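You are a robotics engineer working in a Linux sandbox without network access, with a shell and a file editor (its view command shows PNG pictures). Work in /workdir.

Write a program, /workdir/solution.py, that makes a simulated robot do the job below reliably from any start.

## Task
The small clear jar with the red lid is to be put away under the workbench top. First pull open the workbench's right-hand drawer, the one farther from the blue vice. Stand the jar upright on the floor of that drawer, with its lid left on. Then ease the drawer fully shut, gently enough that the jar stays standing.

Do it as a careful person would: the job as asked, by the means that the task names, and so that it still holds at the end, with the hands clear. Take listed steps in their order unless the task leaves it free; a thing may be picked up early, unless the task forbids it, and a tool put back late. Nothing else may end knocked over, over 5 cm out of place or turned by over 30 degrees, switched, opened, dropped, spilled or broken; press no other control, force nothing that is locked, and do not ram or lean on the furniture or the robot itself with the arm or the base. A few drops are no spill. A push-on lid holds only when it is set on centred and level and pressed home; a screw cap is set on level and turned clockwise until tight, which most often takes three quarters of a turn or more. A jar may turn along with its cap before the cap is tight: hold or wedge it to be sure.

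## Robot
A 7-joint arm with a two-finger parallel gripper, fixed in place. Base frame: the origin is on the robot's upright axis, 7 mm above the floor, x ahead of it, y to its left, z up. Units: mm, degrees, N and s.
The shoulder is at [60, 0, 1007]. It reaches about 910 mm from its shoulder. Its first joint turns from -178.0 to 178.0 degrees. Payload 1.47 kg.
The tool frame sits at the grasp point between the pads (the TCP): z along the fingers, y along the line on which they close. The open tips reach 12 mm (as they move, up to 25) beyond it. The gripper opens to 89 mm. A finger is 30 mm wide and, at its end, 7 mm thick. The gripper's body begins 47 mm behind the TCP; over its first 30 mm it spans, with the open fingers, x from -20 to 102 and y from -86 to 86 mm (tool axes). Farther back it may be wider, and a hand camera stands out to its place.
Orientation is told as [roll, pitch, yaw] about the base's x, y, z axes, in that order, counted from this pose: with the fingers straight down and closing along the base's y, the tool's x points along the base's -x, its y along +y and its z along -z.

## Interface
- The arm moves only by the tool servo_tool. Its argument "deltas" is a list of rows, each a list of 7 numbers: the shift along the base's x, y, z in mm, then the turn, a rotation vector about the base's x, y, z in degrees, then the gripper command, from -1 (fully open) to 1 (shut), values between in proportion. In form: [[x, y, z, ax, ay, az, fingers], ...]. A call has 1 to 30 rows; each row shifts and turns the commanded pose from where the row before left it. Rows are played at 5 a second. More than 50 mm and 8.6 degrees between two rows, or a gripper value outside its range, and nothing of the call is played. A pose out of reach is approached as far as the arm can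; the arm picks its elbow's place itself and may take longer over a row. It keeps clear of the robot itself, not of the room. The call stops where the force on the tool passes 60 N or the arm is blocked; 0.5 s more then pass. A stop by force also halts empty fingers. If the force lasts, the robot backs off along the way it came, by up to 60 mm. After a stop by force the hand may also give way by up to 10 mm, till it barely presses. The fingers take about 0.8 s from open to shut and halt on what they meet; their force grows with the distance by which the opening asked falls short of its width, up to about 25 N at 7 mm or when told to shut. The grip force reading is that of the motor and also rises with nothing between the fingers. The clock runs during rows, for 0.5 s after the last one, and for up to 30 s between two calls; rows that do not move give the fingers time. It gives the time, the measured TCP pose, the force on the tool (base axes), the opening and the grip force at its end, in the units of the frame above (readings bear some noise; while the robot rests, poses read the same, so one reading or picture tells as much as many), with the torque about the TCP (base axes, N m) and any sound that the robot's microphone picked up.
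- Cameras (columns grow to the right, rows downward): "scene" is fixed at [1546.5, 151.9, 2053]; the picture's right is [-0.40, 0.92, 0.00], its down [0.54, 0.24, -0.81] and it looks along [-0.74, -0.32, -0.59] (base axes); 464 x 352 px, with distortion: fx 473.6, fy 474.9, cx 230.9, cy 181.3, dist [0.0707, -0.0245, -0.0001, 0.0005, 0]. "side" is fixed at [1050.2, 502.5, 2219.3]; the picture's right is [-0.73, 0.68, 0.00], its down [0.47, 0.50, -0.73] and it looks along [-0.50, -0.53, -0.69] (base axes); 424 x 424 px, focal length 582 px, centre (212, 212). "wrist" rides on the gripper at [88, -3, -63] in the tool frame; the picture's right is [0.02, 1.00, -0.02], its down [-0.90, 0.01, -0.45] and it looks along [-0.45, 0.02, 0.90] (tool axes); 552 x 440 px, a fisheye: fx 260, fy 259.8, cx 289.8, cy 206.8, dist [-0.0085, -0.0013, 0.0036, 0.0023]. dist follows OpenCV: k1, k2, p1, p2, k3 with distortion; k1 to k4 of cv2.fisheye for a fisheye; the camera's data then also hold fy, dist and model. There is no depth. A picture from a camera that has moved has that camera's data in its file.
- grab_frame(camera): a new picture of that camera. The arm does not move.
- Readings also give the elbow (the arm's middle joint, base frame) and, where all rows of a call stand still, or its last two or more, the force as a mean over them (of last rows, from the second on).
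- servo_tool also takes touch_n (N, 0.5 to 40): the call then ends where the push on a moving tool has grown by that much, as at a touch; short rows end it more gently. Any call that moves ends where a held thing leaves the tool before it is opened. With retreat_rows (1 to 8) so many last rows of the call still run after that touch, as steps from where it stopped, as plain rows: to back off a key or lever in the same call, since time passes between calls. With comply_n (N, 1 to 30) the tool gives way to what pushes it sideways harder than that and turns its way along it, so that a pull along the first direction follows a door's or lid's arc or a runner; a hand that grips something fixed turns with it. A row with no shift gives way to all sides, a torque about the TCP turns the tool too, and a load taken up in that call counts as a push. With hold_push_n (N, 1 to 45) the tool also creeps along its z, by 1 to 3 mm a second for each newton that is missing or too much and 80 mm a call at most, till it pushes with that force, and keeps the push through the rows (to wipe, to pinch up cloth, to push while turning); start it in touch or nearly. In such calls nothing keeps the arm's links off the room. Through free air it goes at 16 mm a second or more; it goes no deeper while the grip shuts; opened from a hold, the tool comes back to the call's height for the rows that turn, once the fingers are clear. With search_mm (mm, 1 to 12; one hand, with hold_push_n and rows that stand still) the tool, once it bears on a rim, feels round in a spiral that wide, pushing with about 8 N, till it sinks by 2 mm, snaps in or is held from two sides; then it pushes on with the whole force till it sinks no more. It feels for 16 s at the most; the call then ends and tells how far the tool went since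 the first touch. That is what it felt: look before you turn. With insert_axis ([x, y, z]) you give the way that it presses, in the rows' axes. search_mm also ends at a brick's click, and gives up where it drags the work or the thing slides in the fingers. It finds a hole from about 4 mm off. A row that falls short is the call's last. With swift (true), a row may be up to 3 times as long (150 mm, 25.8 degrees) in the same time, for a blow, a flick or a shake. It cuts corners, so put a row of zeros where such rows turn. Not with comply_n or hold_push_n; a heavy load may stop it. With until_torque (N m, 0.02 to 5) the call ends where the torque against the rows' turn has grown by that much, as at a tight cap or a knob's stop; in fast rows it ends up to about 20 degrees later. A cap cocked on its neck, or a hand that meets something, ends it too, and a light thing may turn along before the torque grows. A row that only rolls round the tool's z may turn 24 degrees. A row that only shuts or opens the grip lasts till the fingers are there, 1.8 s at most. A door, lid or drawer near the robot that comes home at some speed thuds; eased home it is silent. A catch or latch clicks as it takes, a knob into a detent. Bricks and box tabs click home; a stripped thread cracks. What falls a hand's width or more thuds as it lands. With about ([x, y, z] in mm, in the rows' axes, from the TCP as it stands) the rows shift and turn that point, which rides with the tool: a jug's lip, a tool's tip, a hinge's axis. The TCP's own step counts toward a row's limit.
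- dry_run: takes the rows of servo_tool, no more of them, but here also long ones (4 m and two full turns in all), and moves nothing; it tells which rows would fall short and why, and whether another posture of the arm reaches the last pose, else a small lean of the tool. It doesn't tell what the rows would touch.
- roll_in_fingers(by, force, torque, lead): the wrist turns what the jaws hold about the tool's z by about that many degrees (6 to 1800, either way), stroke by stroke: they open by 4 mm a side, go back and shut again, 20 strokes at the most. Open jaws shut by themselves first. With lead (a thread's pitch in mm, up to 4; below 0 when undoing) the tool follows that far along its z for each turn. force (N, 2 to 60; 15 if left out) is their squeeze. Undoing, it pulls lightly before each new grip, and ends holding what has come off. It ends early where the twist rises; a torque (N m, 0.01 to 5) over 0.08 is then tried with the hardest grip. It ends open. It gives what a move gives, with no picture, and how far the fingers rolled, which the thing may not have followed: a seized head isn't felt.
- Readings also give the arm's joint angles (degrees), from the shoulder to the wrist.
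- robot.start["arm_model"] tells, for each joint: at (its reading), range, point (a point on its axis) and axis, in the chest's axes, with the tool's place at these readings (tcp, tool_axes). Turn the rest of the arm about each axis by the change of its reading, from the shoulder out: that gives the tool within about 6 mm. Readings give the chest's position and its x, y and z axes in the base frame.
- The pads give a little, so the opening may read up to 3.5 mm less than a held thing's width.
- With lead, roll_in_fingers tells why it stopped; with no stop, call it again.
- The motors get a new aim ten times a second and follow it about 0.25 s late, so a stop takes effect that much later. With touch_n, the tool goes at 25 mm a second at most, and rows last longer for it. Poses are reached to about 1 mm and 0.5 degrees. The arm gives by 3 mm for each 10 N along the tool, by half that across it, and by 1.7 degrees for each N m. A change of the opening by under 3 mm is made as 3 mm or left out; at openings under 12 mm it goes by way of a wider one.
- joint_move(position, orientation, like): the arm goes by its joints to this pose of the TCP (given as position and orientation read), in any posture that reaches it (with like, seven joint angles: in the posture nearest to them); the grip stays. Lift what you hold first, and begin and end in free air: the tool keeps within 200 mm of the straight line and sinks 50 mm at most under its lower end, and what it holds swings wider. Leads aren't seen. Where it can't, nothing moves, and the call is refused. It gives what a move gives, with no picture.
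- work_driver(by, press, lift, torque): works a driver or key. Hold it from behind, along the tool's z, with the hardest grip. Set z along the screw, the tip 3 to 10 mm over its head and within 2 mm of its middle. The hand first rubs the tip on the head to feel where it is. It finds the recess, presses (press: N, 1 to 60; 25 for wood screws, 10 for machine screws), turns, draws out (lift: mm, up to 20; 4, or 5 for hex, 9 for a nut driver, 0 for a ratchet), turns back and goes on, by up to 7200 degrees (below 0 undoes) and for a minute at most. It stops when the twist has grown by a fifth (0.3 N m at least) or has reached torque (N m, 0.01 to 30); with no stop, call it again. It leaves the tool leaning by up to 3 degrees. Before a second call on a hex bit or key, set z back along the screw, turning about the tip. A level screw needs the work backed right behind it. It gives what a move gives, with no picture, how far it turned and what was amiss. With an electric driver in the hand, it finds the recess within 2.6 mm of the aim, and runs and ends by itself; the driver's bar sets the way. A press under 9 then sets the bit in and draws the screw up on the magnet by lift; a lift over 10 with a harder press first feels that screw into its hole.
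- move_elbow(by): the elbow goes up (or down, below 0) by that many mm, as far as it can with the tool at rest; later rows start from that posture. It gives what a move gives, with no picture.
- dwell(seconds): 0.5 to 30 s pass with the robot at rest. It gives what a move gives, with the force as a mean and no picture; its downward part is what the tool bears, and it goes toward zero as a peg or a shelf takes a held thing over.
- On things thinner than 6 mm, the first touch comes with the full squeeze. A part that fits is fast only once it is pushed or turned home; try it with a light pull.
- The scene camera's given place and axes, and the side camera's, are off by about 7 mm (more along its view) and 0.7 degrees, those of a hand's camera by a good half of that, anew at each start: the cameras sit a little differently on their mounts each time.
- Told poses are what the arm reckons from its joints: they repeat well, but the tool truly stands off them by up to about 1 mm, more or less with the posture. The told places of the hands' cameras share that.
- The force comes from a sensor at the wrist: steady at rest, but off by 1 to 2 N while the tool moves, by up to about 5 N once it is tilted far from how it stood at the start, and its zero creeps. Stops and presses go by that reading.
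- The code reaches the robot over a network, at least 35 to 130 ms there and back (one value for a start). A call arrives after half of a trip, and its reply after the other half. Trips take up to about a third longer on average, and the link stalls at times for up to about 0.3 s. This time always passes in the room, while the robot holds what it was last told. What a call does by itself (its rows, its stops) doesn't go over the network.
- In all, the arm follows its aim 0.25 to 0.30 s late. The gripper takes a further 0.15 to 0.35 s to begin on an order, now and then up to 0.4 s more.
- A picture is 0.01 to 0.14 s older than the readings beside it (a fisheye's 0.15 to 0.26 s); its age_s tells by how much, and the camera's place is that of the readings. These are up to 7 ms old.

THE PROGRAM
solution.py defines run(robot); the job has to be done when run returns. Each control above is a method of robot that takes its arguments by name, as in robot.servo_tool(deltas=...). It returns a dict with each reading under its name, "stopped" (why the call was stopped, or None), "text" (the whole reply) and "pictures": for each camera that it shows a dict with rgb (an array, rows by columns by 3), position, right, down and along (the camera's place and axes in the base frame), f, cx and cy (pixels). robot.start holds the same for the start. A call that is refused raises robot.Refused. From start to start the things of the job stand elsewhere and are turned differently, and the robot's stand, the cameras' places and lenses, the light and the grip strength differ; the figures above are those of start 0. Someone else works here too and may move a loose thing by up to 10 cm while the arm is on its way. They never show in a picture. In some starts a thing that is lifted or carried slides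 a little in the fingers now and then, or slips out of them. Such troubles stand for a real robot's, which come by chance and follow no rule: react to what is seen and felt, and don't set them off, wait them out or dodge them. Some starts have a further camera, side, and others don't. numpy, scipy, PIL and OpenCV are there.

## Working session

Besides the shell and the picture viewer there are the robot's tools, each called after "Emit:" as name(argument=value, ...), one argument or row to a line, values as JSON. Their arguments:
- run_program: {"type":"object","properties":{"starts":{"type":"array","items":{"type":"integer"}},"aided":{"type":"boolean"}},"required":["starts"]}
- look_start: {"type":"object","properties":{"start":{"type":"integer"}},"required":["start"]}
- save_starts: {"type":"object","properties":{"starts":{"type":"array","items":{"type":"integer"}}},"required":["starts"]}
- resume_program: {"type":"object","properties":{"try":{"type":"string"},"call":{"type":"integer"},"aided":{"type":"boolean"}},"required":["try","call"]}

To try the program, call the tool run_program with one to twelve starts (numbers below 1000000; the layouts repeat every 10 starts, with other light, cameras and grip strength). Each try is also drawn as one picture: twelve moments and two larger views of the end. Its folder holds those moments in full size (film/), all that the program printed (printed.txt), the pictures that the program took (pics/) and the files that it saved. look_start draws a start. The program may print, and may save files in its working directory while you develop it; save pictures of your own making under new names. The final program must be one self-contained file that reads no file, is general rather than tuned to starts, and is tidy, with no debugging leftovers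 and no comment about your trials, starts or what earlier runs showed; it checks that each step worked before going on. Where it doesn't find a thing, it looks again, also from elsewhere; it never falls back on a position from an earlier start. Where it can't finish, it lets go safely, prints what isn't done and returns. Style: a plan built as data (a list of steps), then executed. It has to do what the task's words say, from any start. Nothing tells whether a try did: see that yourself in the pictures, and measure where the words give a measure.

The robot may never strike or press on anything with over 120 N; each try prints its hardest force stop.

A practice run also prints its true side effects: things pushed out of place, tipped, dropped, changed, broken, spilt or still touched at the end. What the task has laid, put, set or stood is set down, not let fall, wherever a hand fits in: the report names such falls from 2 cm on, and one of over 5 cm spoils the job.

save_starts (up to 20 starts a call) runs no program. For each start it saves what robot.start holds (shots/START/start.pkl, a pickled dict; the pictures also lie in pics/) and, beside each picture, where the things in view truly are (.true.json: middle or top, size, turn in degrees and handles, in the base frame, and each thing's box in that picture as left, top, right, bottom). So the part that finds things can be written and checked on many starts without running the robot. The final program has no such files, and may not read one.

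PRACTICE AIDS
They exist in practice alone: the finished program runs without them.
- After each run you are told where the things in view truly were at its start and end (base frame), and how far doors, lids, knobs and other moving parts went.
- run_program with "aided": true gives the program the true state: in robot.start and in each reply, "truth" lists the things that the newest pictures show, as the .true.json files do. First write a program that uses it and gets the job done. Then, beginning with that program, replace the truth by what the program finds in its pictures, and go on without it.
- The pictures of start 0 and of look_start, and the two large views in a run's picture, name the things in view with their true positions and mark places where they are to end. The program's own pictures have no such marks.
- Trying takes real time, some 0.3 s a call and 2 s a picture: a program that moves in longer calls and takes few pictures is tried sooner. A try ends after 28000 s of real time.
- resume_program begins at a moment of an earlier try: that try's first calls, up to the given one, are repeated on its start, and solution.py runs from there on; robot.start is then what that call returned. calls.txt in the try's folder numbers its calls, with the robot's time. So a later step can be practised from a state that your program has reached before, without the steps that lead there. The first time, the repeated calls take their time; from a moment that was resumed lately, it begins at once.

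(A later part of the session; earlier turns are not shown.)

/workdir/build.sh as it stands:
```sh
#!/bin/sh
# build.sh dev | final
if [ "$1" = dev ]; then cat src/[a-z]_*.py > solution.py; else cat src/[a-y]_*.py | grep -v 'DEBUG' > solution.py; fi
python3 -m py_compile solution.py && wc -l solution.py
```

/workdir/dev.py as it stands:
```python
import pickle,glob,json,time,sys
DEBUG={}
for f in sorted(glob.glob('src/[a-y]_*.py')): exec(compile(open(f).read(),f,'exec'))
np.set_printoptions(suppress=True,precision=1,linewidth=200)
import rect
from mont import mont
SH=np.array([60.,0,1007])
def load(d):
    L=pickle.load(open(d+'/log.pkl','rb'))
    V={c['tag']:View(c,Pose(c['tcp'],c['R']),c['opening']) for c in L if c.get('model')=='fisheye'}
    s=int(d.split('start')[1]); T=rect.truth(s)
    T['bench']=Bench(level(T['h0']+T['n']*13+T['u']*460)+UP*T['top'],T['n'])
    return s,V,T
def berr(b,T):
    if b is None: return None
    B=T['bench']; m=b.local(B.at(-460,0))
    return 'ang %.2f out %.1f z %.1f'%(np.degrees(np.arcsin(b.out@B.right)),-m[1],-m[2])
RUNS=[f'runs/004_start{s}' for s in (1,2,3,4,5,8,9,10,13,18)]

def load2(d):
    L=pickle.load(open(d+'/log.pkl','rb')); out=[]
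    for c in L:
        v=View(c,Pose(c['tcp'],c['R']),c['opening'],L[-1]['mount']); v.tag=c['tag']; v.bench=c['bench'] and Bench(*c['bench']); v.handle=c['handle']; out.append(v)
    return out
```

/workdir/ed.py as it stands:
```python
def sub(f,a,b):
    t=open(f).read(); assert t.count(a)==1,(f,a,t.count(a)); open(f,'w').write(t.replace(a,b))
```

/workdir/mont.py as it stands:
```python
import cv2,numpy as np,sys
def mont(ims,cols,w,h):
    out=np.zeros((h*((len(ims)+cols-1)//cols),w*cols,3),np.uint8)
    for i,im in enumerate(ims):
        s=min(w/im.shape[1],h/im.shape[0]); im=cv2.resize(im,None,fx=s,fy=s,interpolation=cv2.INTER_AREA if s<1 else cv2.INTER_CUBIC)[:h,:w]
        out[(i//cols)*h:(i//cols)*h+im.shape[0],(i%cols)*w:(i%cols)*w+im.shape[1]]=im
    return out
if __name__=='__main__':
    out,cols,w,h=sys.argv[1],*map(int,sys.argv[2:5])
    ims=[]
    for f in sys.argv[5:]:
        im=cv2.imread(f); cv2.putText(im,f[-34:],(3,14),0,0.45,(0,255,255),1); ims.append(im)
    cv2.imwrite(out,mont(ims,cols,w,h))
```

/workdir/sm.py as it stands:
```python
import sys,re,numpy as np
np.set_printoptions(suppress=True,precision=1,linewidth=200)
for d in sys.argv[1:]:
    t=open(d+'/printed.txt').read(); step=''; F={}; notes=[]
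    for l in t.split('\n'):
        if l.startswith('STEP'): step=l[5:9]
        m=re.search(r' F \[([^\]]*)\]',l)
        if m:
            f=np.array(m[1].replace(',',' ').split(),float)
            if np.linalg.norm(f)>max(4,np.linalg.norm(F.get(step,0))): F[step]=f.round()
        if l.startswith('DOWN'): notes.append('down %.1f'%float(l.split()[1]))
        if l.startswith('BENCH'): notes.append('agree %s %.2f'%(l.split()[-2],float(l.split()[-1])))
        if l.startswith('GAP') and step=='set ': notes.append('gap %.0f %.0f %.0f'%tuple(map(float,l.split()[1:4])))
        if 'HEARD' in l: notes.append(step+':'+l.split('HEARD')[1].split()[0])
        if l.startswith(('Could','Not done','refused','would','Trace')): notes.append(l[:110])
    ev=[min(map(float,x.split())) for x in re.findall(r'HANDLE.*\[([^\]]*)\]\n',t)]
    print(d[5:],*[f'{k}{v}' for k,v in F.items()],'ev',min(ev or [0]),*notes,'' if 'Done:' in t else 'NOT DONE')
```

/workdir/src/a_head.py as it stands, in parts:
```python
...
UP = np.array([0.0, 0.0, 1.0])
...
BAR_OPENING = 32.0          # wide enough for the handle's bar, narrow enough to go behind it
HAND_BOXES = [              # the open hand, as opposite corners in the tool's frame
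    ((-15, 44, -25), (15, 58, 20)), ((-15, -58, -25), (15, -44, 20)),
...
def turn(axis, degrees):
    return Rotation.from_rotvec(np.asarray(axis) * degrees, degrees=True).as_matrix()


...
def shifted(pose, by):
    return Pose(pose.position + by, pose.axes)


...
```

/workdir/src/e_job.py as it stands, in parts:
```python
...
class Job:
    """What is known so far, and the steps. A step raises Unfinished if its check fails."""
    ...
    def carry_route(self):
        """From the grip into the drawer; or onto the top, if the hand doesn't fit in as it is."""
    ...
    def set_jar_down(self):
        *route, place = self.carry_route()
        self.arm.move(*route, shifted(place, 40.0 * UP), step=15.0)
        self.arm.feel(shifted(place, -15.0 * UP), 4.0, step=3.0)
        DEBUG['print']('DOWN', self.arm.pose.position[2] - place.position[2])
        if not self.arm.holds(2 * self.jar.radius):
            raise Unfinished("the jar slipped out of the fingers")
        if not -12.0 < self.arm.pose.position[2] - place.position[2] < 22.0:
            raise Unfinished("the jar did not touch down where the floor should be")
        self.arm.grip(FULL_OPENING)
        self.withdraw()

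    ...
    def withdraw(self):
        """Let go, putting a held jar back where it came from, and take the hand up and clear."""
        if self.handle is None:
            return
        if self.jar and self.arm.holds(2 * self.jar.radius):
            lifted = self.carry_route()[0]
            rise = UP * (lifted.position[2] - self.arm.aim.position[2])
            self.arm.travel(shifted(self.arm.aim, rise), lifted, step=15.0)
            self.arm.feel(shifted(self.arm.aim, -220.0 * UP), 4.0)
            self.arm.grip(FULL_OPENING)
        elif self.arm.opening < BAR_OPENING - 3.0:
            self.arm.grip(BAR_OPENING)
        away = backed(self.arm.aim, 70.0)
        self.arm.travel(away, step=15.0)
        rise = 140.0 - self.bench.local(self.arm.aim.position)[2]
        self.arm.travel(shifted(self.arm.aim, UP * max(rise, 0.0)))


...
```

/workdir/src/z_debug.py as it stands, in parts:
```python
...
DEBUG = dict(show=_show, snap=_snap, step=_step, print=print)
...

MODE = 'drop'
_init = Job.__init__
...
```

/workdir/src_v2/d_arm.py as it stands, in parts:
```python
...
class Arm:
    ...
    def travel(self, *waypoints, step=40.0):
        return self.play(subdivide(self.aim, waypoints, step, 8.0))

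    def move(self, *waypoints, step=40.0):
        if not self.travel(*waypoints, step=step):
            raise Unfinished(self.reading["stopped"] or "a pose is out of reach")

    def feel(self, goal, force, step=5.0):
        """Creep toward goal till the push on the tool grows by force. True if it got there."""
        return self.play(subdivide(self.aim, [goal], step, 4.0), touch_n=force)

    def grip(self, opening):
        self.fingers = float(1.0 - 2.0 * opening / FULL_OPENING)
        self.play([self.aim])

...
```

Emit:
run_program(
  starts=[48,49,50,51,52,53,54,55,56,57,58,59],
)

```text
start 48: the program ran to its end; ended at 151 s after 122 calls; force stops 0; side effects: none; picture: runs/012_start48/film.png
truly, at the start (base frame, mm): right workbench drawer middle [757.0, 276.0, 736.0], slid to 88.1 (shut 0.0, open 544.0); nut jar middle [805.0, 177.0, 905.0], turned -95.0 degrees; spent battery tub middle [690.0, -86.0, 893.0], turned -70.0 degrees; cable clip box middle [652.0, 57.0, 727.0], turned -86.0 degrees; jar lid middle [805.0, 177.0, 946.0], turned -95.0 degrees
truly, at the end (base frame, mm): right workbench drawer middle [844.0, 266.0, 736.0], slid to -0.0 (shut 0.0, open 544.0); cross screwdriver middle [882.0, 263.0, 875.0], turned 117.0 degrees; sanding block middle [856.0, 55.0, 876.0], turned -140.0 degrees; hammer middle [912.0, 593.0, 875.0], turned -98.0 degrees
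truly, parts that move: right workbench drawer slides from 0 (shut) to 544 (open) mm: 88.1 at the start, -0 to 290 on the way, -0 at the end; started screw turns from 0 (shut) to 1656 (open) degrees: 0 at the start, 0 to 0 on the way, 0 at the end; parts scale tare button slides from 0 (shut) to 2 (open) mm: -0 at the start, -0 to -0 on the way, -0 at the end

start 49: the program ran to its end; ended at 163 s after 126 calls; force stops 0; side effects: none; picture: runs/012_start49/film.png
truly, at the start (base frame, mm): right workbench drawer middle [137.0, -927.0, 733.0], slid to 0.0 (shut 0.0, open 544.0); nut jar middle [54.0, -840.0, 900.0], turned -133.0 degrees; spent battery tub middle [-186.0, -829.0, 893.0], turned 142.0 degrees
truly, at the end (base frame, mm): right workbench drawer middle [137.0, -927.0, 733.0], slid to -0.0 (shut 0.0, open 544.0); nut jar middle [135.0, -936.0, 747.0], turned -135.0 degrees; cross screwdriver middle [75.0, -960.0, 874.0], turned 47.0 degrees; hammer middle [401.0, -973.0, 873.0], turned 177.0 degrees; jar lid middle [135.0, -936.0, 786.0], turned -135.0 degrees; sanding block middle [-62.0, -944.0, 873.0], turned 144.0 degrees; spent battery tub middle [-186.0, -829.0, 893.0], turned 142.0 degrees
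truly, parts that move: right workbench drawer slides from 0 (shut) to 544 (open) mm: 0 at the start, 0 to 330.3 on the way, -0 at the end; started screw turns from 0 (shut) to 1656 (open) degrees: 0 at the start, 0 to 0 on the way, 0 at the end

start 50: the program ran to its end; ended at 152 s after 120 calls; force stops 0; side effects: none; picture: runs/012_start50/film.png
truly, at the start (base frame, mm): right workbench drawer middle [192.0, -897.0, 728.0], slid to 0.0 (shut 0.0, open 544.0); nut jar middle [285.0, -822.0, 893.0], turned 76.0 degrees
truly, at the end (base frame, mm): right workbench drawer middle [192.0, -897.0, 728.0], slid to -0.0 (shut 0.0, open 544.0); nut jar middle [193.0, -926.0, 740.0], turned 62.0 degrees; cross screwdriver middle [167.0, -913.0, 867.0], turned -12.0 degrees; hammer middle [469.0, -902.0, 868.0], turned -156.0 degrees; jar lid middle [193.0, -926.0, 777.0], turned 62.0 degrees
truly, parts that move: right workbench drawer slides from 0 (shut) to 544 (open) mm: 0 at the start, 0 to 335 on the way, -0 at the end; started screw turns from 0 (shut) to 1656 (open) degrees: 0 at the start, 0 to 0 on the way, 0 at the end; started nail slides from 0 (shut) to 24 (open) mm: 0 at the start, 0 to 0 on the way, 0 at the end; parts scale tare button slides from 0 (shut) to 2 (open) mm: -0 at the start, -0 to -0 on the way, -0 at the end

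start 51: the program ran to its end; ended at 151 s after 119 calls; force stops 0; side effects: none; picture: runs/012_start51/film.png
truly, at the start (base frame, mm): right workbench drawer middle [655.0, -646.0, 731.0], slid to 0.0 (shut 0.0, open 544.0); nut jar middle [495.0, -648.0, 899.0], turned -134.0 degrees; jar lid middle [495.0, -648.0, 938.0], turned -134.0 degrees
truly, at the end (base frame, mm): right workbench drawer middle [655.0, -646.0, 731.0], slid to -0.0 (shut 0.0, open 544.0); nut jar middle [627.0, -619.0, 746.0], turned -130.0 degrees; cross screwdriver middle [647.0, -669.0, 872.0], turned 53.0 degrees; jar lid middle [627.0, -619.0, 785.0], turned -130.0 degrees; hammer middle [903.0, -490.0, 871.0], turned -161.0 degrees
truly, parts that move: right workbench drawer slides from 0 (shut) to 544 (open) mm: 0 at the start, 0 to 306 on the way, -0 at the end; started screw turns from 0 (shut) to 1656 (open) degrees: 0 at the start, 0 to 0 on the way, 0 at the end

start 52: the program ran to its end; ended at 154 s after 119 calls; force stops 0; side effects: none; picture: runs/012_start52/film.png
truly, at the start (base frame, mm): right workbench drawer middle [752.0, 548.0, 742.0], slid to 0.0 (shut 0.0, open 544.0); nut jar middle [590.0, 458.0, 907.0], turned -76.0 degrees; jar lid middle [590.0, 458.0, 944.0], turned -76.0 degrees
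truly, at the end (base frame, mm): right workbench drawer middle [752.0, 548.0, 742.0], slid to -0.0 (shut 0.0, open 544.0); nut jar middle [727.0, 524.0, 754.0], turned -78.0 degrees; cross screwdriver middle [728.0, 557.0, 882.0], turned 168.0 degrees; jar lid middle [727.0, 524.0, 791.0], turned -78.0 degrees; sanding block middle [885.0, 431.0, 882.0], turned -78.0 degrees; hammer middle [623.0, 757.0, 882.0], turned -38.0 degrees; spent battery tub middle [925.0, 275.0, 904.0], turned -33.0 degrees
truly, parts that move: right workbench drawer slides from 0 (shut) to 544 (open) mm: 0 at the start, 0 to 311.6 on the way, -0 at the end

start 53: the program ran to its end; ended at 160 s after 125 calls; force stops 0; side effects: none; picture: runs/012_start53/film.png
truly, at the start (base frame, mm): right workbench drawer middle [148.0, -892.0, 731.0], slid to 0.0 (shut 0.0, open 544.0); nut jar middle [144.0, -803.0, 894.0], turned 154.0 degrees; spent battery tub middle [-181.0, -776.0, 891.0], turned 170.0 degrees
truly, at the end (base frame, mm): right workbench drawer middle [148.0, -891.0, 731.0], slid to 0.1 (shut 0.0, open 544.0); nut jar middle [144.0, -889.0, 741.0], turned 145.0 degrees; cross screwdriver middle [128.0, -911.0, 872.0], turned -23.0 degrees; hammer middle [405.0, -931.0, 870.0], turned 158.0 degrees; jar lid middle [144.0, -889.0, 776.0], turned 145.0 degrees; spent battery tub middle [-181.0, -776.0, 891.0], turned 170.0 degrees
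truly, parts that move: right workbench drawer slides from 0 (shut) to 544 (open) mm: 0 at the start, 0 to 330.9 on the way, 0.1 at the end; started screw turns from 0 (shut) to 1656 (open) degrees: 0 at the start, 0 to 0 on the way, 0 at the end; parts scale tare button slides from 0 (shut) to 2 (open) mm: -0 at the start, -0 to -0 on the way, -0 at the end; started nail slides from 0 (shut) to 24 (open) mm: 0 at the start, 0 to 0 on the way, 0 at the end

start 54: the program ran to its end; ended at 155 s after 118 calls; force stops 0; side effects: none; picture: runs/012_start54/film.png
truly, at the start (base frame, mm): right workbench drawer middle [95.0, -837.0, 741.0], slid to 75.7 (shut 0.0, open 544.0); nut jar middle [172.0, -752.0, 904.0], turned 180.0 degrees; jar lid middle [172.0, -752.0, 939.0], turned 180.0 degrees
truly, at the end (base frame, mm): right workbench drawer middle [92.0, -913.0, 741.0], slid to -0.0 (shut 0.0, open 544.0); nut jar middle [88.0, -894.0, 751.0], turned 168.0 degrees; cross screwdriver middle [79.0, -907.0, 882.0], turned -25.0 degrees; jar lid middle [88.0, -894.0, 786.0], turned 168.0 degrees; hammer middle [380.0, -966.0, 881.0], turned 157.0 degrees
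truly, parts that move: right workbench drawer slides from 0 (shut) to 544 (open) mm: 75.7 at the start, -0 to 325.9 on the way, -0 at the end; started screw turns from 0 (shut) to 1656 (open) degrees: 0 at the start, 0 to 0 on the way, 0 at the end; started nail slides from 0 (shut) to 24 (open) mm: 0 at the start, 0 to 0 on the way, 0 at the end

start 55: the program ran to its end; ended at 154 s after 122 calls; force stops 0; side effects: none; picture: runs/012_start55/film.png
truly, at the start (base frame, mm): right workbench drawer middle [212.0, -804.0, 734.0], slid to 85.5 (shut 0.0, open 544.0); nut jar middle [268.0, -752.0, 899.0], turned -94.0 degrees
truly, at the end (base frame, mm): right workbench drawer middle [218.0, -890.0, 734.0], slid to -0.0 (shut 0.0, open 544.0); cross screwdriver middle [234.0, -902.0, 874.0], turned 43.0 degrees; sanding block middle [57.0, -940.0, 874.0], turned 163.0 degrees; spent battery tub middle [-120.0, -817.0, 893.0], turned -140.0 degrees; hammer middle [491.0, -924.0, 873.0], turned -177.0 degrees
truly, parts that move: right workbench drawer slides from 0 (shut) to 544 (open) mm: 85.5 at the start, -0 to 327.4 on the way, -0 at the end; started screw turns from 0 (shut) to 1656 (open) degrees: 0 at the start, 0 to 0 on the way, 0 at the end; started nail slides from 0 (shut) to 24 (open) mm: 0 at the start, 0 to 0 on the way, 0 at the end; parts scale tare button slides from 0 (shut) to 2 (open) mm: -0 at the start, -0 to -0 on the way, -0 at the end

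start 56: the program ran to its end; ended at 166 s after 122 calls; force stops 0; side effects: none; picture: runs/012_start56/film.png
truly, at the start (base frame, mm): right workbench drawer middle [656.0, -560.0, 735.0], slid to 0.0 (shut 0.0, open 544.0); nut jar middle [453.0, -560.0, 903.0], turned 17.0 degrees
truly, at the end (base frame, mm): right workbench drawer middle [656.0, -560.0, 735.0], slid to -0.0 (shut 0.0, open 544.0); nut jar middle [626.0, -529.0, 750.0], turned 22.0 degrees; jar lid middle [626.0, -529.0, 790.0], turned 22.0 degrees; cross screwdriver middle [669.0, -611.0, 876.0], turned 30.0 degrees; hammer middle [910.0, -396.0, 875.0], turned -143.0 degrees; spent battery tub middle [336.0, -694.0, 895.0], turned -144.0 degrees
truly, parts that move: right workbench drawer slides from 0 (shut) to 544 (open) mm: 0 at the start, 0 to 299.7 on the way, -0 at the end

start 57: the program ran to its end; ended at 156 s after 123 calls; force stops 0; side effects: none; picture: runs/012_start57/film.png
truly, at the start (base frame, mm): right workbench drawer middle [748.0, -389.0, 742.0], slid to 62.8 (shut 0.0, open 544.0); nut jar middle [596.0, -561.0, 905.0], turned 111.0 degrees
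truly, at the end (base frame, mm): right workbench drawer middle [797.0, -428.0, 742.0], slid to 0.0 (shut 0.0, open 544.0); nut jar middle [756.0, -396.0, 752.0], turned 148.0 degrees; cross screwdriver middle [794.0, -420.0, 883.0], turned 60.0 degrees; jar lid middle [756.0, -396.0, 788.0], turned 148.0 degrees; sanding block middle [718.0, -605.0, 881.0], turned -116.0 degrees; spent battery tub middle [494.0, -642.0, 900.0], turned -122.0 degrees; hammer middle [1036.0, -236.0, 881.0], turned -137.0 degrees
truly, parts that move: right workbench drawer slides from 0 (shut) to 544 (open) mm: 62.8 at the start, -0 to 281.8 on the way, 0 at the end

start 58: the program ran to its end; ended at 148 s after 115 calls; force stops 0; side effects: none; picture: runs/012_start58/film.png
truly, at the start (base frame, mm): right workbench drawer middle [757.0, 277.0, 736.0], slid to 88.1 (shut 0.0, open 544.0); nut jar middle [805.0, 177.0, 905.0], turned -95.0 degrees; spent battery tub middle [690.0, -86.0, 893.0], turned -70.0 degrees
truly, at the end (base frame, mm): right workbench drawer middle [844.0, 266.0, 736.0], slid to -0.0 (shut 0.0, open 544.0); nut jar middle [797.0, 271.0, 752.0], turned -112.0 degrees; jar lid middle [797.0, 271.0, 793.0], turned -112.0 degrees; cross screwdriver middle [882.0, 263.0, 875.0], turned 117.0 degrees; sanding block middle [856.0, 55.0, 876.0], turned -140.0 degrees; hammer middle [912.0, 593.0, 875.0], turned -98.0 degrees
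truly, parts that move: right workbench drawer slides from 0 (shut) to 544 (open) mm: 88.1 at the start, -0 to 294.3 on the way, -0 at the end; started screw turns from 0 (shut) to 1656 (open) degrees: 0 at the start, 0 to 0 on the way, 0 at the end; parts scale tare button slides from 0 (shut) to 2 (open) mm: -0 at the start, -0 to -0 on the way, -0 at the end

start 59: the program ran to its end; ended at 197 s after 146 calls; force stops 0; side effects: none; picture: runs/012_start59/film.png
truly, at the start (base frame, mm): right workbench drawer middle [137.0, -927.0, 733.0], slid to 0.0 (shut 0.0, open 544.0); nut jar middle [54.0, -840.0, 900.0], turned -133.0 degrees
truly, at the end (base frame, mm): right workbench drawer middle [137.0, -927.0, 733.0], slid to -0.0 (shut 0.0, open 544.0); nut jar middle [133.0, -941.0, 747.0], turned -142.0 degrees; cross screwdriver middle [75.0, -960.0, 874.0], turned 47.0 degrees; hammer middle [401.0, -973.0, 873.0], turned 177.0 degrees; jar lid middle [133.0, -941.0, 786.0], turned -142.0 degrees; sanding block middle [-62.0, -944.0, 873.0], turned 144.0 degrees; spent battery tub middle [-186.0, -829.0, 893.0], turned 142.0 degrees
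truly, parts that move: right workbench drawer slides from 0 (shut) to 544 (open) mm: 0 at the start, 0 to 335.7 on the way, -0 at the end; started screw turns from 0 (shut) to 1656 (open) degrees: 0 at the start, 0 to 0 on the way, 0 at the end
```

```bash
cd /workdir && python3 sm.py runs/012*
```

```text
012_start48 pull[-3. -5. -6.] ease[ 0. 14.  2.] ev 34.0 agree 826 0.51 down 0.4 ease:click 
012_start49 pull[ 5. -4.  6.] ease[ 1. 17.  0.] ev 39.0 refused [-73.5 -27.8 -45.  120.6 -34.1  44.5  23.8] agree 793 0.43 down 0.7 ease:click 
012_start50 pull[ 2. -1.  5.] ease[ 3. 11.  3.] ev 37.0 agree 785 0.43 down 0.0 ease:click 
012_start51 pull[ 2. -4.  9.] ease[ 1. 12. -2.] ev 49.0 agree 734 0.33 down -0.6 ease:click 
012_start52 pull[-3. -2.  8.] ease[ 3. 11.  1.] ev 42.0 agree 346 0.47 down -0.3 ease:click 
012_start53 pull[ -0.   0. -12.] ease[-2. 13.  5.] ev 44.0 refused [-68.  -27.7 -45.  120.6 -34.1  44.5  23.7] agree 772 0.41 down 0.3 ease:click 
012_start54 pull[-2. -7. -8.] ease[-2. 16. -0.] ev 38.0 agree 613 0.61 down -0.0 ease:click 
012_start55 pull[ 1. -6. -5.] ease[ 4. 12. -0.] ev 36.0 agree 842 0.42 down 0.2 ease:click 
012_start56 pull[ -4.  -0. -12.] ease[-2.  7.  1.] ev 50.0 agree 812 0.31 down 0.3 ease:click 
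012_start57 pull[  5. -17.  11.] ease[ 0. 23.  0.] ev 36.0 agree 826 0.28 down 0.3 ease:click 
012_start58 pull[-4. -3.  0.] ease[-4.  4.  0.] ev 38.0 agree 735 0.53 down 0.3 ease:click 
012_start59 pull[ 4. -4.  5.] ease[-1.  8.  3.] ev 45.0 agree 747 0.32 Could not set the jar down in the drawer: stopped in row 8: the held thing left the tool; the commanded pose i down 0.2 ease:click 
```

```bash
cd /workdir && sed -n '/STEP set the/,/STEP see/p' runs/012_start59/printed.txt | cut -c1-330 | grep -v '^posture' | head -32; grep JAR runs/012_start59/printed.txt; grep -B3 -A3 refused runs/012_start49/printed.txt | cut -c1-250
```

```text
STEP set the jar down in the drawer
PLACE [-455.5   79.   -92.9] 35.15385065309465
  t 93.5 30 p [-391.7 -103.4   95.5] err [ -71.8 -179.5  148.4] F [ 1.8 -1.1  0.5] op 64.0 28.1 J [-109   43   27   79  -40   24   27]   stopped in row 8: the held thing left the tool; the commanded pose is now the measured one
Could not set the jar down in the drawer: stopped in row 8: the held thing left the tool; the commanded pose is now the measured one.
PLACE [-455.5   79.   -92.9] 35.15385065309465
  t 95.6 5 p [-371.3 -159.3   96.9] err [ 0.1  0.3 -0.2] F [ 1.6 -1.3  0.4] op 64.0 27.8 J [-105   58   28   54  -35   33   16]   
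  t 97.1 30 p [-370.9 -159.4   89.5] err [ -0.3   0.2 139.1] F [ 1.6 -1.2  1.2] op 64.0 27.7 J [-105   58   28   55  -35   32   16] {'touch_n': 4.0}  stopped in row 4: the force on the tool changed by as much as was asked; the commanded pose now lies on the row's line, as far along as the tool got
  t 98.3 1 p [-371.  -159.5   89.5] err [ 0.1 -0.1  0. ] F [ 1.7 -1.4  1.2] op 88.8 0.1 J [-105   58   28   55  -35   32   16]   
  t 100.1 5 p [-369.4 -113.6  142.5] err [0.3 0.1 0. ] F [ 1.5 -1.2  1.4] op 88.8 0.1 J [-111   43   29   73  -34   30   19]   
  t 100.9 1 p [-369.3 -113.8  142.5] err [ 0.2 -0.1  0. ] F [ 1.5 -1.2  1.4] op 88.8 0.1 J [-111   43   29   73  -34   30   19]   
STEP find room in the drawer
  t 101.8 1 p [-369.4 -113.8  142.5] err [ 0.3 -0.1  0. ] F [ 1.5 -1.2  1.5] op 88.8 0.1 J [-111   43   29   73  -34   30   19]   
  t 103.3 1 p [-460.3   29.9  229.6] err [ 0.3 -0.1 -0.4] F [ 1.5 -0.9  0.9] op 88.8 0.1 J [-79  16  -2  85  -6  54  14]   
  t 104.9 4 p [-455.   150.3  141.1] err [-0.5  0.3  1.1] F [ 1.7 -0.9  1. ] op 88.8 0.1 J [-76  -6  -3 131 -17  25  27]   
  t 105.9 2 p [-455.4  149.9  140.2] err [-0.2 -0.1  0.2] F [ 1.6 -1.   1.1] op 88.8 0.1 J [-76  -6  -3 131 -16  25  27]   
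  snap 15
ROOM -455.5 [ 0.  0.  0.  0.  0.  0.  0.  4. 10. 28. 44. 44.]
STEP find the jar
  t 107.7 5 p [-395.1   29.3  230. ] err [-0.4 -0.6 -0. ] F [ 1.7 -1.7  1.4] op 88.8 0.0 J [-79   7  -8 106  -5  28   9]   
  t 108.8 2 p [-395.7   30.   230.3] err [ 0.2 -0.   0.3] F [ 1.6 -1.5  1.6] op 88.8 0.1 J [-79   7  -8 106  -5  27   9]   
  snap 16
JAR [  52.1 -839.1  943.8] [0. 0. 1.] 31.7 [-370.2 -163.4   86.2] 0.95
GRIPS [(11, 0, 41, 34, 0), (14, 0, 44, 34, 0), (16, -15, 41, 34, 0), (16, 15, 41, 34, 2), (17, 0, 47, 34, 0), (18, -15, 44, 34, 0)]
  t 110.2 2 p [-459.9   30.2  231.3] err [-0.1  0.2  1.3] F [ 1.3 -1.3  1.5] op 88.8 0.1 J [-75  16  -6  85  -4  54  13]   
STEP take hold of the jar
PLACE [-455.5   78.7  -93.7] 34.33873953093553
  t 112.2 1 p [-460.    30.   230.1] err [0.  0.  0.1] F [ 1.8 -1.4  1.5] op 88.8 0.1 J [-118   11   40  104  -26   29   27]   
  t 114.7 5 p [-368.7  -99.   165.1] err [0.8 0.  0.9] F [ 1.6 -0.9  1.4] op 88.8 0.1 J [-114   39   33   76  -35   31   20]   
  t 116.3 1 p [-367.   -99.5  128. ] err [-1.  -0.4  0.8] F [ 1.3 -1.3  1.8] op 88.8 0.1 J [-113   41   30   79  -36   26   22]   
  t 118.1 2 p [-368.4  -99.5  126.9] err [ 0.4 -0.4 -0.3] F [ 1.3 -1.4  1.5] op 88.8 0.1 J [-113   41   30   79  -36   26   22]   
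  snap 17
JAR [  52.  -838.4  944.4] [0. 0. 1.] 31.9 [-370.  -162.6   86.9] 0.99
JAR [  53.2 -841.5  943.9] [0. 0. 1.] 31.7 [-371.3 -165.7   86.3] 0.95
JAR [  53.2 -840.6  944.6] [0. 0. 1.] 32.0 [-371.4 -164.8   87.1] 0.99
JAR [  52.1 -839.1  943.8] [0. 0. 1.] 31.7 [-370.2 -163.4   86.2] 0.95
JAR [  52.  -838.4  944.4] [0. 0. 1.] 31.9 [-370.  -162.6   86.9] 0.99
JAR [ 147.4 -606.7  790.4] [0. 0. 1.] 31.6 [-455.1   73.1  -67.1] 1.0
STEP find the workbench
  t 1.0 2 p [-278.7, -430.1, 1126.2] err [ 0.5  0.3 -0.8] F [0.0, -0.3, -0.5] op 88.9 0.0 J [-127   17   -1   69    0   94   52]   
refused [-73.5 -27.8 -45.  120.6 -34.1  44.5  23.8]
posture [-93.3 -21.6 -30.  121.7 -19.6  40.1  13.9] [(-45, 0.2), (-30, 0.2), (-15, 0.4), (0, 1.1), (15, 7.3), (30, 304.5), (45, inf)]
  t 3.0 1 p [-261.9, -408.8, 1146.6] err [-0.1 -0.4 -0.4] F [-0.5, 0.8, 0.2] op 88.9 0.1 J [-92 -22 -31 122 -20  40  14]   
  t 4.1 2 p [-262.2, -408.7, 1147.0] err [-0.3  0.1  0.4] F [-0.6, 0.8, 0.3] op 88.9 0.0 J [-92 -22 -31 121 -20  40  14]   
```

```bash
cd /workdir && grep -n ' 9[0-9]\.' runs/012_start59/calls.txt | cut -c1-160; grep -B3 'STEP set the' runs/012_start59/printed.txt | cut -c1-150; cat > solution.py <<'E'
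def run(robot):
    print(robot.start['text'])
    for c in ('wrist','scene','side'):
        try: robot.grab_frame(camera=c)
        except robot.Refused: pass
E
```

```text
75:75 91.4 s servo_tool
76:76 93.5 s servo_tool
77:77 95.6 s servo_tool
78:78 97.1 s servo_tool
79:79 98.3 s servo_tool
  snap 14
INPLACE 1.0
  t 91.4 1 p [-372.1 -160.3   59.4] err [ 0.9 -0.7 -0.7] F [ 1.5 -1.2  1.3] op 65.2 28.1 J [-105   60   26   56  -37   28   18]   
STEP set the jar down in the drawer
--
  snap 18
INPLACE 1.0
  t 126.2 1 p [-370.5 -157.7   60.1] err [ 0.7 -0.4  0.1] F [ 1.9 -1.4  1.3] op 64.0 27.3 J [-105   59   26   58  -37   28   18]   
STEP set the jar down in the drawer
```

Emit:
resume_program(
  try="012_start59",
  call=76,
)

```text
start 59: the program ran to its end; ended at 94 s after 3 calls; force stops 0; side effects: nut jar is still touched; nut jar/cap is still touched; picture: runs/013_start59/film.png
truly, at the start (base frame, mm): right workbench drawer middle [137.0, -927.0, 733.0], slid to 0.0 (shut 0.0, open 544.0); nut jar middle [54.0, -840.0, 900.0], turned -133.0 degrees
truly, at the end (base frame, mm): right workbench drawer middle [151.0, -592.0, 733.0], slid to 335.7 (shut 0.0, open 544.0); nut jar middle [75.0, -783.0, 907.0], turned -140.0 degrees; right workbench drawer inside top [146.0, -706.0, 705.0], turned 178.0 degrees; jar lid middle [77.0, -782.0, 945.0], turned -140.0 degrees; cross screwdriver middle [75.0, -960.0, 874.0], turned 47.0 degrees; sanding block middle [-62.0, -944.0, 873.0], turned 144.0 degrees; spent battery tub middle [-186.0, -829.0, 893.0], turned 142.0 degrees; hammer middle [401.0, -973.0, 873.0], turned 177.0 degrees; hinge box middle [-99.0, -635.0, 722.0], turned -147.0 degrees; steel parts dish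 middle [171.0, -1092.0, 878.0], turned -174.0 degrees; cable clip box middle [-21.0, -487.0, 725.0], turned 134.0 degrees; paint brush middle [-222.0, -1039.0, 867.0], turned -110.0 degrees; oak board middle [-52.0, -1170.0, 867.0], turned 155.0 degrees; started screw middle [358.0, -1108.0, 901.0], turned to 0.0 degrees (shut 0.0, open 1656.0)
truly, parts that move: right workbench drawer slides from 0 (shut) to 544 (open) mm: 0 at the start, 0 to 335.7 on the way, 335.7 at the end; started screw turns from 0 (shut) to 1656 (open) degrees: 0 at the start, 0 to 0 on the way, 0 at the end
t: 93.5
position: [76.0, -780.2, 953.0]
orientation: [0.1, 40.8, 89.2]
force: [-1.8, -1.0, 0.5]
moment: [0.22, -0.2, 0.17]
opening: 64.0
finger_force: 27.5
joint angles: [-108.7, 43.3, 26.7, 78.6, -39.9, 23.8, 27.1]
elbow: [6.8, -230.0, 1188.1]
joints allow a turn about the tool's z of: [200.0, -210.0]
chest position: [-0.1, 0.1, 1007.0]
chest axes: [[1.0, 0.0, 0.0], [0.0, 1.0, 0.0], [0.0, 0.0, 1.0]]
stopped in row 8: the held thing left the tool; the commanded pose is now the measured one
```

```bash
cd /workdir && sh build.sh dev; d=$(ls -d runs/013*); ls $d/pics; python3 - <<E
import cv2,glob
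from mont import mont
ims=[cv2.imread(f) for f in sorted(glob.glob('$d/pics/*.png'))[-3:]]
cv2.imwrite('/tmp/m.png',mont(ims,3,600,480))
E
```

```text
1056 solution.py
093_wrist.json
093_wrist.png
094_scene.json
094_scene.png
095_side.json
095_side.png
```

View /tmp/m.png

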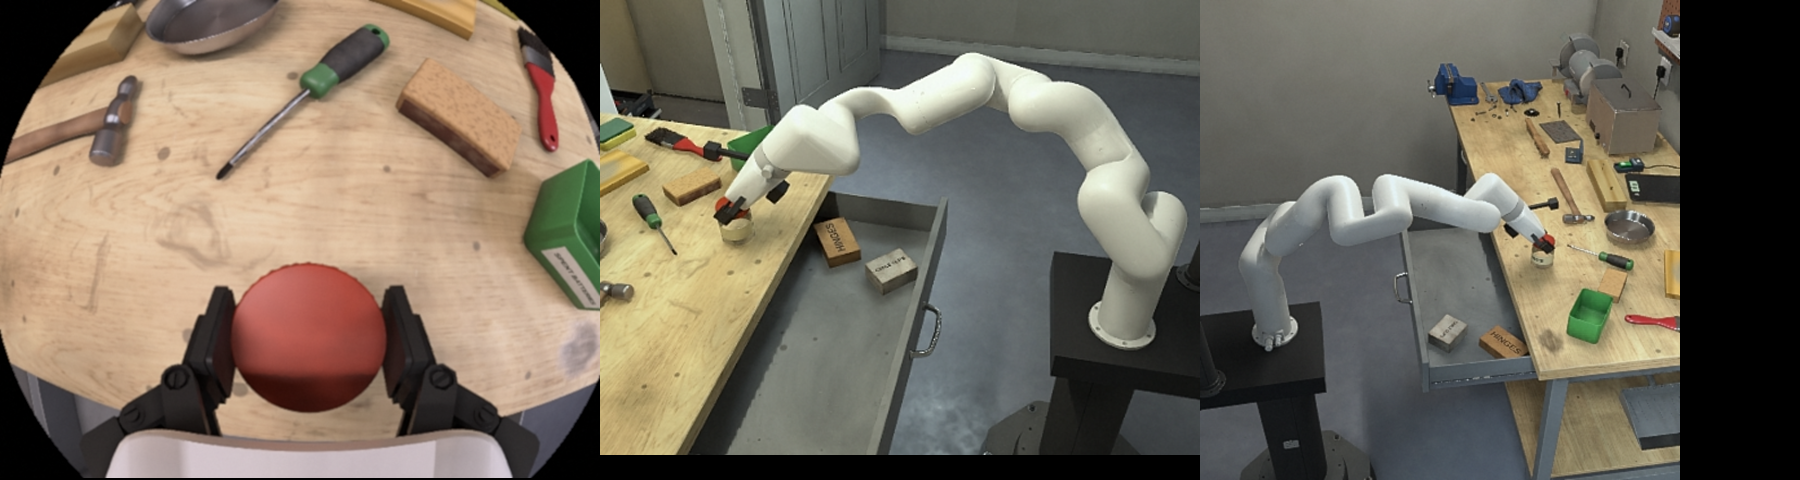

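```bash
cd /workdir && python3 - <<'E'
from ed import sub
sub('src/e_job.py','''        self.arm.move(*route, shifted(place, 40.0 * UP), step=15.0)
        self.arm.feel(shifted(place, -15.0 * UP), 4.0, step=3.0)
''','''        self.arm.move(*route, step=15.0)
        self.arm.travel(shifted(place, LONGEST_SLIDE * UP), step=15.0)
        self.arm.lower(shifted(place, -15.0 * UP))
''')
sub('src/e_job.py',"- place.position[2] < 22.0:","- place.position[2] < LONGEST_SLIDE:")
sub('src/e_job.py','''            lifted = self.carry_route()[0]
''','''            lifted = shifted(self.carry_route()[0], 15.0 * UP)
''')
sub('src/e_job.py','''            self.arm.feel(shifted(self.arm.aim, -220.0 * UP), 4.0)
''','''            self.arm.lower(shifted(self.arm.aim, -240.0 * UP))
''')
sub('src/a_head.py','''HAND_BOXES = [ ''','''LONGEST_SLIDE = 45.0        # a jar that slides farther in the fingers has left them
HAND_BOXES = [ ''')
sub('src/d_arm.py','''    def grip(self, opening):
''','''    def lower(self, goal):
        """Creep down till a held thing rests, going on if it has only slid in the fingers."""
        for _ in range(3):
            self.feel(goal, 4.0, step=3.0)
            if "left the tool" not in self.reading["text"]:
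                return

    def grip(self, opening):
''')
sub('src/z_debug.py',"MODE = 'drop'","MODE = 'move'")
open('src/z_debug.py','a').write('''_see = Job.see_jar
def _test_see(self, view, *a, **k):
    ok = _see(self, view, *a, **k)
    if ok and DEBUG['mode'] == 'move':
        n = DEBUG['nsee'] = DEBUG.get('nsee', 0) + 1
        key = int(abs(self.arm.robot.start['position'][0]) * 10)
        if n == 1 or (n == 2 and key % 2):
            by = turn(UP, key * 37.0)[:, 0] * (40.0 if key % 2 else 95.0); print('TEST move', by, n)
            self.jar = self.jar._replace(top=self.jar.top + by)
    return ok
Job.see_jar = _test_see
''')
E
sh build.sh dev
```

```text
1076 solution.py
```

Emit:
run_program(
  starts=[36,37,38,39,40,41,42,43],
  aided=true,
)

```text
start 36: the program ran to its end; ended at 177 s after 143 calls; force stops 0; side effects: none; picture: runs/014_start36/film.png
truly, at the start (base frame, mm): right workbench drawer middle [656.0, -560.0, 735.0], slid to 0.0 (shut 0.0, open 544.0); nut jar middle [453.0, -560.0, 903.0], turned 17.0 degrees; spent battery tub middle [336.0, -694.0, 895.0], turned -144.0 degrees
truly, at the end (base frame, mm): right workbench drawer middle [656.0, -560.0, 735.0], slid to -0.0 (shut 0.0, open 544.0); nut jar middle [620.0, -520.0, 750.0], turned 24.0 degrees; jar lid middle [620.0, -520.0, 790.0], turned 24.0 degrees; cross screwdriver middle [669.0, -611.0, 876.0], turned 30.0 degrees; spent battery tub middle [336.0, -694.0, 895.0], turned -144.0 degrees; hammer middle [910.0, -396.0, 875.0], turned -143.0 degrees
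truly, parts that move: right workbench drawer slides from 0 (shut) to 544 (open) mm: 0 at the start, 0 to 282.5 on the way, -0 at the end

start 37: the program ran to its end; ended at 155 s after 122 calls; force stops 0; side effects: none; picture: runs/014_start37/film.png
truly, at the start (base frame, mm): right workbench drawer middle [748.0, -389.0, 742.0], slid to 62.8 (shut 0.0, open 544.0); nut jar middle [596.0, -561.0, 905.0], turned 111.0 degrees; spent battery tub middle [494.0, -642.0, 900.0], turned -122.0 degrees; jar lid middle [596.0, -561.0, 941.0], turned 111.0 degrees
truly, at the end (base frame, mm): right workbench drawer middle [797.0, -428.0, 742.0], slid to -0.0 (shut 0.0, open 544.0); nut jar middle [758.0, -398.0, 752.0], turned 144.0 degrees; cross screwdriver middle [794.0, -420.0, 883.0], turned 60.0 degrees; jar lid middle [758.0, -398.0, 788.0], turned 144.0 degrees; sanding block middle [718.0, -605.0, 881.0], turned -116.0 degrees; hammer middle [1036.0, -236.0, 881.0], turned -137.0 degrees; spent battery tub middle [494.0, -642.0, 900.0], turned -122.0 degrees
truly, parts that move: right workbench drawer slides from 0 (shut) to 544 (open) mm: 62.8 at the start, -0 to 290.1 on the way, -0 at the end

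start 38: the program ran to its end; ended at 181 s after 142 calls; force stops 0; side effects: none; picture: runs/014_start38/film.png
truly, at the start (base frame, mm): right workbench drawer middle [757.0, 276.0, 736.0], slid to 88.1 (shut 0.0, open 544.0); nut jar middle [805.0, 177.0, 905.0], turned -95.0 degrees
truly, at the end (base frame, mm): right workbench drawer middle [844.0, 266.0, 736.0], slid to -0.0 (shut 0.0, open 544.0); cross screwdriver middle [882.0, 263.0, 875.0], turned 117.0 degrees; sanding block middle [856.0, 55.0, 876.0], turned -140.0 degrees; hammer middle [912.0, 593.0, 875.0], turned -98.0 degrees
truly, parts that move: right workbench drawer slides from 0 (shut) to 544 (open) mm: 88.1 at the start, -0 to 292.8 on the way, -0 at the end; started screw turns from 0 (shut) to 1656 (open) degrees: 0 at the start, 0 to 0 on the way, 0 at the end; parts scale tare button slides from 0 (shut) to 2 (open) mm: -0 at the start, -0 to -0 on the way, -0 at the end

start 39: the program ran to its end; ended at 199 s after 148 calls; force stops 0; side effects: none; picture: runs/014_start39/film.png
truly, at the start (base frame, mm): right workbench drawer middle [137.0, -927.0, 733.0], slid to 0.0 (shut 0.0, open 544.0); nut jar middle [54.0, -840.0, 900.0], turned -133.0 degrees; spent battery tub middle [-186.0, -829.0, 893.0], turned 142.0 degrees
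truly, at the end (base frame, mm): right workbench drawer middle [137.0, -927.0, 733.0], slid to 0.0 (shut 0.0, open 544.0); nut jar middle [130.0, -950.0, 747.0], turned -128.0 degrees; cross screwdriver middle [75.0, -960.0, 874.0], turned 47.0 degrees; hammer middle [401.0, -973.0, 873.0], turned 177.0 degrees; jar lid middle [130.0, -950.0, 786.0], turned -128.0 degrees; sanding block middle [-62.0, -944.0, 873.0], turned 144.0 degrees; spent battery tub middle [-186.0, -829.0, 893.0], turned 142.0 degrees
truly, parts that move: right workbench drawer slides from 0 (shut) to 544 (open) mm: 0 at the start, 0 to 332.5 on the way, 0 at the end; started screw turns from 0 (shut) to 1656 (open) degrees: 0 at the start, 0 to 0 on the way, 0 at the end; parts scale tare button slides from 0 (shut) to 2 (open) mm: -0 at the start, -0 to -0 on the way, -0 at the end

start 40: the program ran to its end; ended at 178 s after 138 calls; force stops 0; side effects: none; picture: runs/014_start40/film.png
truly, at the start (base frame, mm): right workbench drawer middle [192.0, -897.0, 728.0], slid to 0.0 (shut 0.0, open 544.0); nut jar middle [285.0, -822.0, 893.0], turned 76.0 degrees
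truly, at the end (base frame, mm): right workbench drawer middle [192.0, -897.0, 728.0], slid to 0.1 (shut 0.0, open 544.0); nut jar middle [190.0, -922.0, 740.0], turned 64.0 degrees; cross screwdriver middle [167.0, -913.0, 867.0], turned -12.0 degrees; hammer middle [469.0, -902.0, 868.0], turned -156.0 degrees; jar lid middle [190.0, -922.0, 777.0], turned 64.0 degrees
truly, parts that move: right workbench drawer slides from 0 (shut) to 544 (open) mm: 0 at the start, 0 to 336.4 on the way, 0.1 at the end; started screw turns from 0 (shut) to 1656 (open) degrees: 0 at the start, 0 to 0 on the way, 0 at the end; started nail slides from 0 (shut) to 24 (open) mm: 0 at the start, 0 to 0 on the way, 0 at the end; parts scale tare button slides from 0 (shut) to 2 (open) mm: -0 at the start, -0 to -0 on the way, -0 at the end

start 41: the program ran to its end; ended at 189 s after 143 calls; force stops 0; side effects: none; picture: runs/014_start41/film.png
truly, at the start (base frame, mm): right workbench drawer middle [655.0, -646.0, 731.0], slid to 0.0 (shut 0.0, open 544.0); nut jar middle [495.0, -648.0, 899.0], turned -134.0 degrees; jar lid middle [495.0, -648.0, 938.0], turned -134.0 degrees
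truly, at the end (base frame, mm): right workbench drawer middle [655.0, -646.0, 731.0], slid to -0.0 (shut 0.0, open 544.0); nut jar middle [628.0, -611.0, 746.0], turned -129.0 degrees; cross screwdriver middle [647.0, -669.0, 872.0], turned 53.0 degrees; jar lid middle [628.0, -611.0, 785.0], turned -129.0 degrees; hammer middle [903.0, -490.0, 871.0], turned -161.0 degrees
truly, parts that move: right workbench drawer slides from 0 (shut) to 544 (open) mm: 0 at the start, 0 to 292.9 on the way, -0 at the end; started screw turns from 0 (shut) to 1656 (open) degrees: 0 at the start, 0 to 0 on the way, 0 at the end; parts scale tare button slides from 0 (shut) to 2 (open) mm: -0 at the start, -0 to -0 on the way, -0 at the end

start 42: the program ran to its end; ended at 164 s after 129 calls; force stops 0; side effects: none; picture: runs/014_start42/film.png
truly, at the start (base frame, mm): right workbench drawer middle [752.0, 548.0, 742.0], slid to 0.0 (shut 0.0, open 544.0); nut jar middle [590.0, 458.0, 907.0], turned -76.0 degrees; jar lid middle [590.0, 458.0, 944.0], turned -76.0 degrees
truly, at the end (base frame, mm): right workbench drawer middle [751.0, 547.0, 742.0], slid to 0.2 (shut 0.0, open 544.0); nut jar middle [732.0, 525.0, 754.0], turned -79.0 degrees; cross screwdriver middle [728.0, 557.0, 882.0], turned 168.0 degrees; jar lid middle [732.0, 525.0, 791.0], turned -79.0 degrees; sanding block middle [885.0, 431.0, 882.0], turned -78.0 degrees; hammer middle [623.0, 757.0, 882.0], turned -38.0 degrees
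truly, parts that move: right workbench drawer slides from 0 (shut) to 544 (open) mm: 0 at the start, 0 to 320.6 on the way, 0.2 at the end

start 43: the program ran to its end; ended at 165 s after 123 calls; force stops 0; side effects: none; picture: runs/014_start43/film.png
truly, at the start (base frame, mm): right workbench drawer middle [148.0, -892.0, 731.0], slid to 0.0 (shut 0.0, open 544.0); nut jar middle [144.0, -803.0, 894.0], turned 154.0 degrees; jar lid middle [144.0, -803.0, 929.0], turned 154.0 degrees; spent battery tub middle [-181.0, -776.0, 891.0], turned 170.0 degrees; cross screwdriver middle [128.0, -911.0, 872.0], turned -23.0 degrees
truly, at the end (base frame, mm): right workbench drawer middle [148.0, -892.0, 731.0], slid to 0.0 (shut 0.0, open 544.0); nut jar middle [145.0, -888.0, 741.0], turned 148.0 degrees; cross screwdriver middle [128.0, -911.0, 872.0], turned -23.0 degrees; hammer middle [405.0, -931.0, 870.0], turned 158.0 degrees; jar lid middle [145.0, -888.0, 776.0], turned 148.0 degrees; spent battery tub middle [-181.0, -776.0, 891.0], turned 170.0 degrees
truly, parts that move: right workbench drawer slides from 0 (shut) to 544 (open) mm: 0 at the start, 0 to 327.9 on the way, 0 at the end; started screw turns from 0 (shut) to 1656 (open) degrees: 0 at the start, 0 to 0 on the way, 0 at the end; started nail slides from 0 (shut) to 24 (open) mm: 0 at the start, 0 to 0 on the way, 0 at the end; parts scale tare button slides from 0 (shut) to 2 (open) mm: -0 at the start, -0 to -0 on the way, -0 at the end
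```

```bash
cd /workdir && python3 sm.py runs/014*; grep TEST runs/014*/printed.txt
```

```text
014_start36 pull[  7. -14.  13.] ease[-1. 22. -3.] ev 37.0 agree 803 0.44 Could not take hold of the jar: the hand touched something on its way to the jar. down 1.0 ease:click 
014_start37 pull[ 5. -5.  4.] ease[-0. -6. -5.] ev 44.0 agree 817 0.27 down 0.4 ease:click 
014_start38 pull[-2. -0. -8.] ease[ 1. 11. -1.] ev 41.0 agree 804 0.51 Could not take hold of the jar: the jar is not between the fingers. down 8.7 ease:click 
014_start39 pull[-6. -2.  2.] ease[ 4. 16.  6.] ev 43.0 agree 743 0.63 Could not take hold of the jar: the jar is not between the fingers. down -0.8 ease:click 
014_start40 pull[-2. -2. -7.] ease[ 4. 16.  9.] ev 41.0 agree 762 0.48 Could not take hold of the jar: the hand can't get at the jar. down 1.1 ease:click 
014_start41 pull[  6. -21.  15.] ease[-0. 20. -0.] ev 21.0 agree 687 0.32 Could not take hold of the jar: the jar is not between the fingers. down 0.0 ease:click 
014_start42 pull[-2. -0.  5.] ease[-5. 16.  9.] ev 40.0 agree 605 0.59 down 0.2 ease:click 
014_start43 pull[  1.  -4. -12.] ease[-3.  5.  7.] ev 43.0 agree 780 0.48 down 0.0 ease:click 
runs/014_start36/printed.txt:TEST move [37.8 13.   0. ] 1
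runs/014_start36/printed.txt:TEST move [37.8 13.   0. ] 2
runs/014_start37/printed.txt:TEST move [63.6 70.6  0. ] 1
runs/014_start38/printed.txt:TEST move [39.7  4.9  0. ] 1
runs/014_start38/printed.txt:TEST move [39.7  4.9  0. ] 2
runs/014_start39/printed.txt:TEST move [ 25.2 -31.1   0. ] 1
runs/014_start39/printed.txt:TEST move [ 25.2 -31.1   0. ] 2
runs/014_start40/printed.txt:TEST move [ 89.3 -32.5   0. ] 1
runs/014_start41/printed.txt:TEST move [15.6 36.8  0. ] 1
runs/014_start41/printed.txt:TEST move [15.6 36.8  0. ] 2
runs/014_start42/printed.txt:TEST move [ 74.9 -58.5   0. ] 1
runs/014_start43/printed.txt:TEST move [89.3 32.5  0. ] 1
```

```bash
cd /workdir && cat sim.py | head -40; ls shots | tr '\n' ' '
```

```text
from dev import *
DEBUG['print']=lambda *a:None
class R: pass
def mk(s):
    th={}
    for f in glob.glob(f'shots/{s}/pics/*.true.json'):
        for t in json.load(open(f))['things']: th[t['name']]=t
    d=th['right workbench drawer']; h=np.array(d['handles'][0]); n=unit(level(h-d['centre'])); u=np.cross(UP,n); h0=h-n*d['now']
    j=th['nut jar']; b=Bench(level(h0+n*16+u*460)+UP*j['foot_top_z'][0],n)
    r=R(); r.start=pickle.load(open(f'shots/{s}/start.pkl','rb')); J=Job(r); J.bench=b; J.handle=np.array([-460,-19+d['now'],-102.]); J.jar=resting_jar(b.origin[2],*j['centre'][:2],j['size'][0]/2-.6); J.room=-460
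    return J
def ev(J,name,*w):
    t=time.time(); m=J.arm.model; poses=subdivide(w[0],w,35,12); P=m.postures(poses)
    out=''
    if P:
        q=P[0]; Q=[];S=[];E=[]
        for p in poses: q=m.solve(q,p); Q.append(q); f=m.forward(q); S.append(np.linalg.svd(f[1])[1][-1]); E.append(f[2][2])
        out=f'{np.min(Q,0).round()} {np.max(Q,0).round()} s{min(S):.3f} e{min(E):.0f}'
    print('  ',name,' '.join('%d:%.3g'%p for p in sorted(DEBUG['post'],key=lambda p:p[1])[:3]),'|',out)
if __name__=='__main__':
  for s in range(10):
    J=mk(s); J.handle[1]=-19
    st=[J.on_handle(o,True) for o in np.linspace(-19,120,12)]
    ev(J,'below',J.hub(True),J.over_handle(),backed(st[0],110),*st,backed(st[-1],90),J.over_handle())
  for d in sorted(glob.glob('runs/00[67]*')):
    V=load2(d); J=mk(int(d.split('start')[1])%10); v,v2=[v for v in V if 'take hold' in v.tag][-2:]; J.bench=v.bench; J.handle=v.handle; J.room=v.handle[0]
    J.see_jar(v); DEBUG['print']=lambda *a:print(*a,end=' '); t=time.time(); print(d[5:],end=' '); J.grip=J.choose_grip(v); J.carry_route(); print(lid_in_place(v2,J.jar),DEBUG['inplace'],round(time.time()-t,1)); DEBUG['print']=lambda *a:None
0 1 10 11 12 13 14 15 16 17 18 19 2 3 4 5 6 7 8 9 
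```

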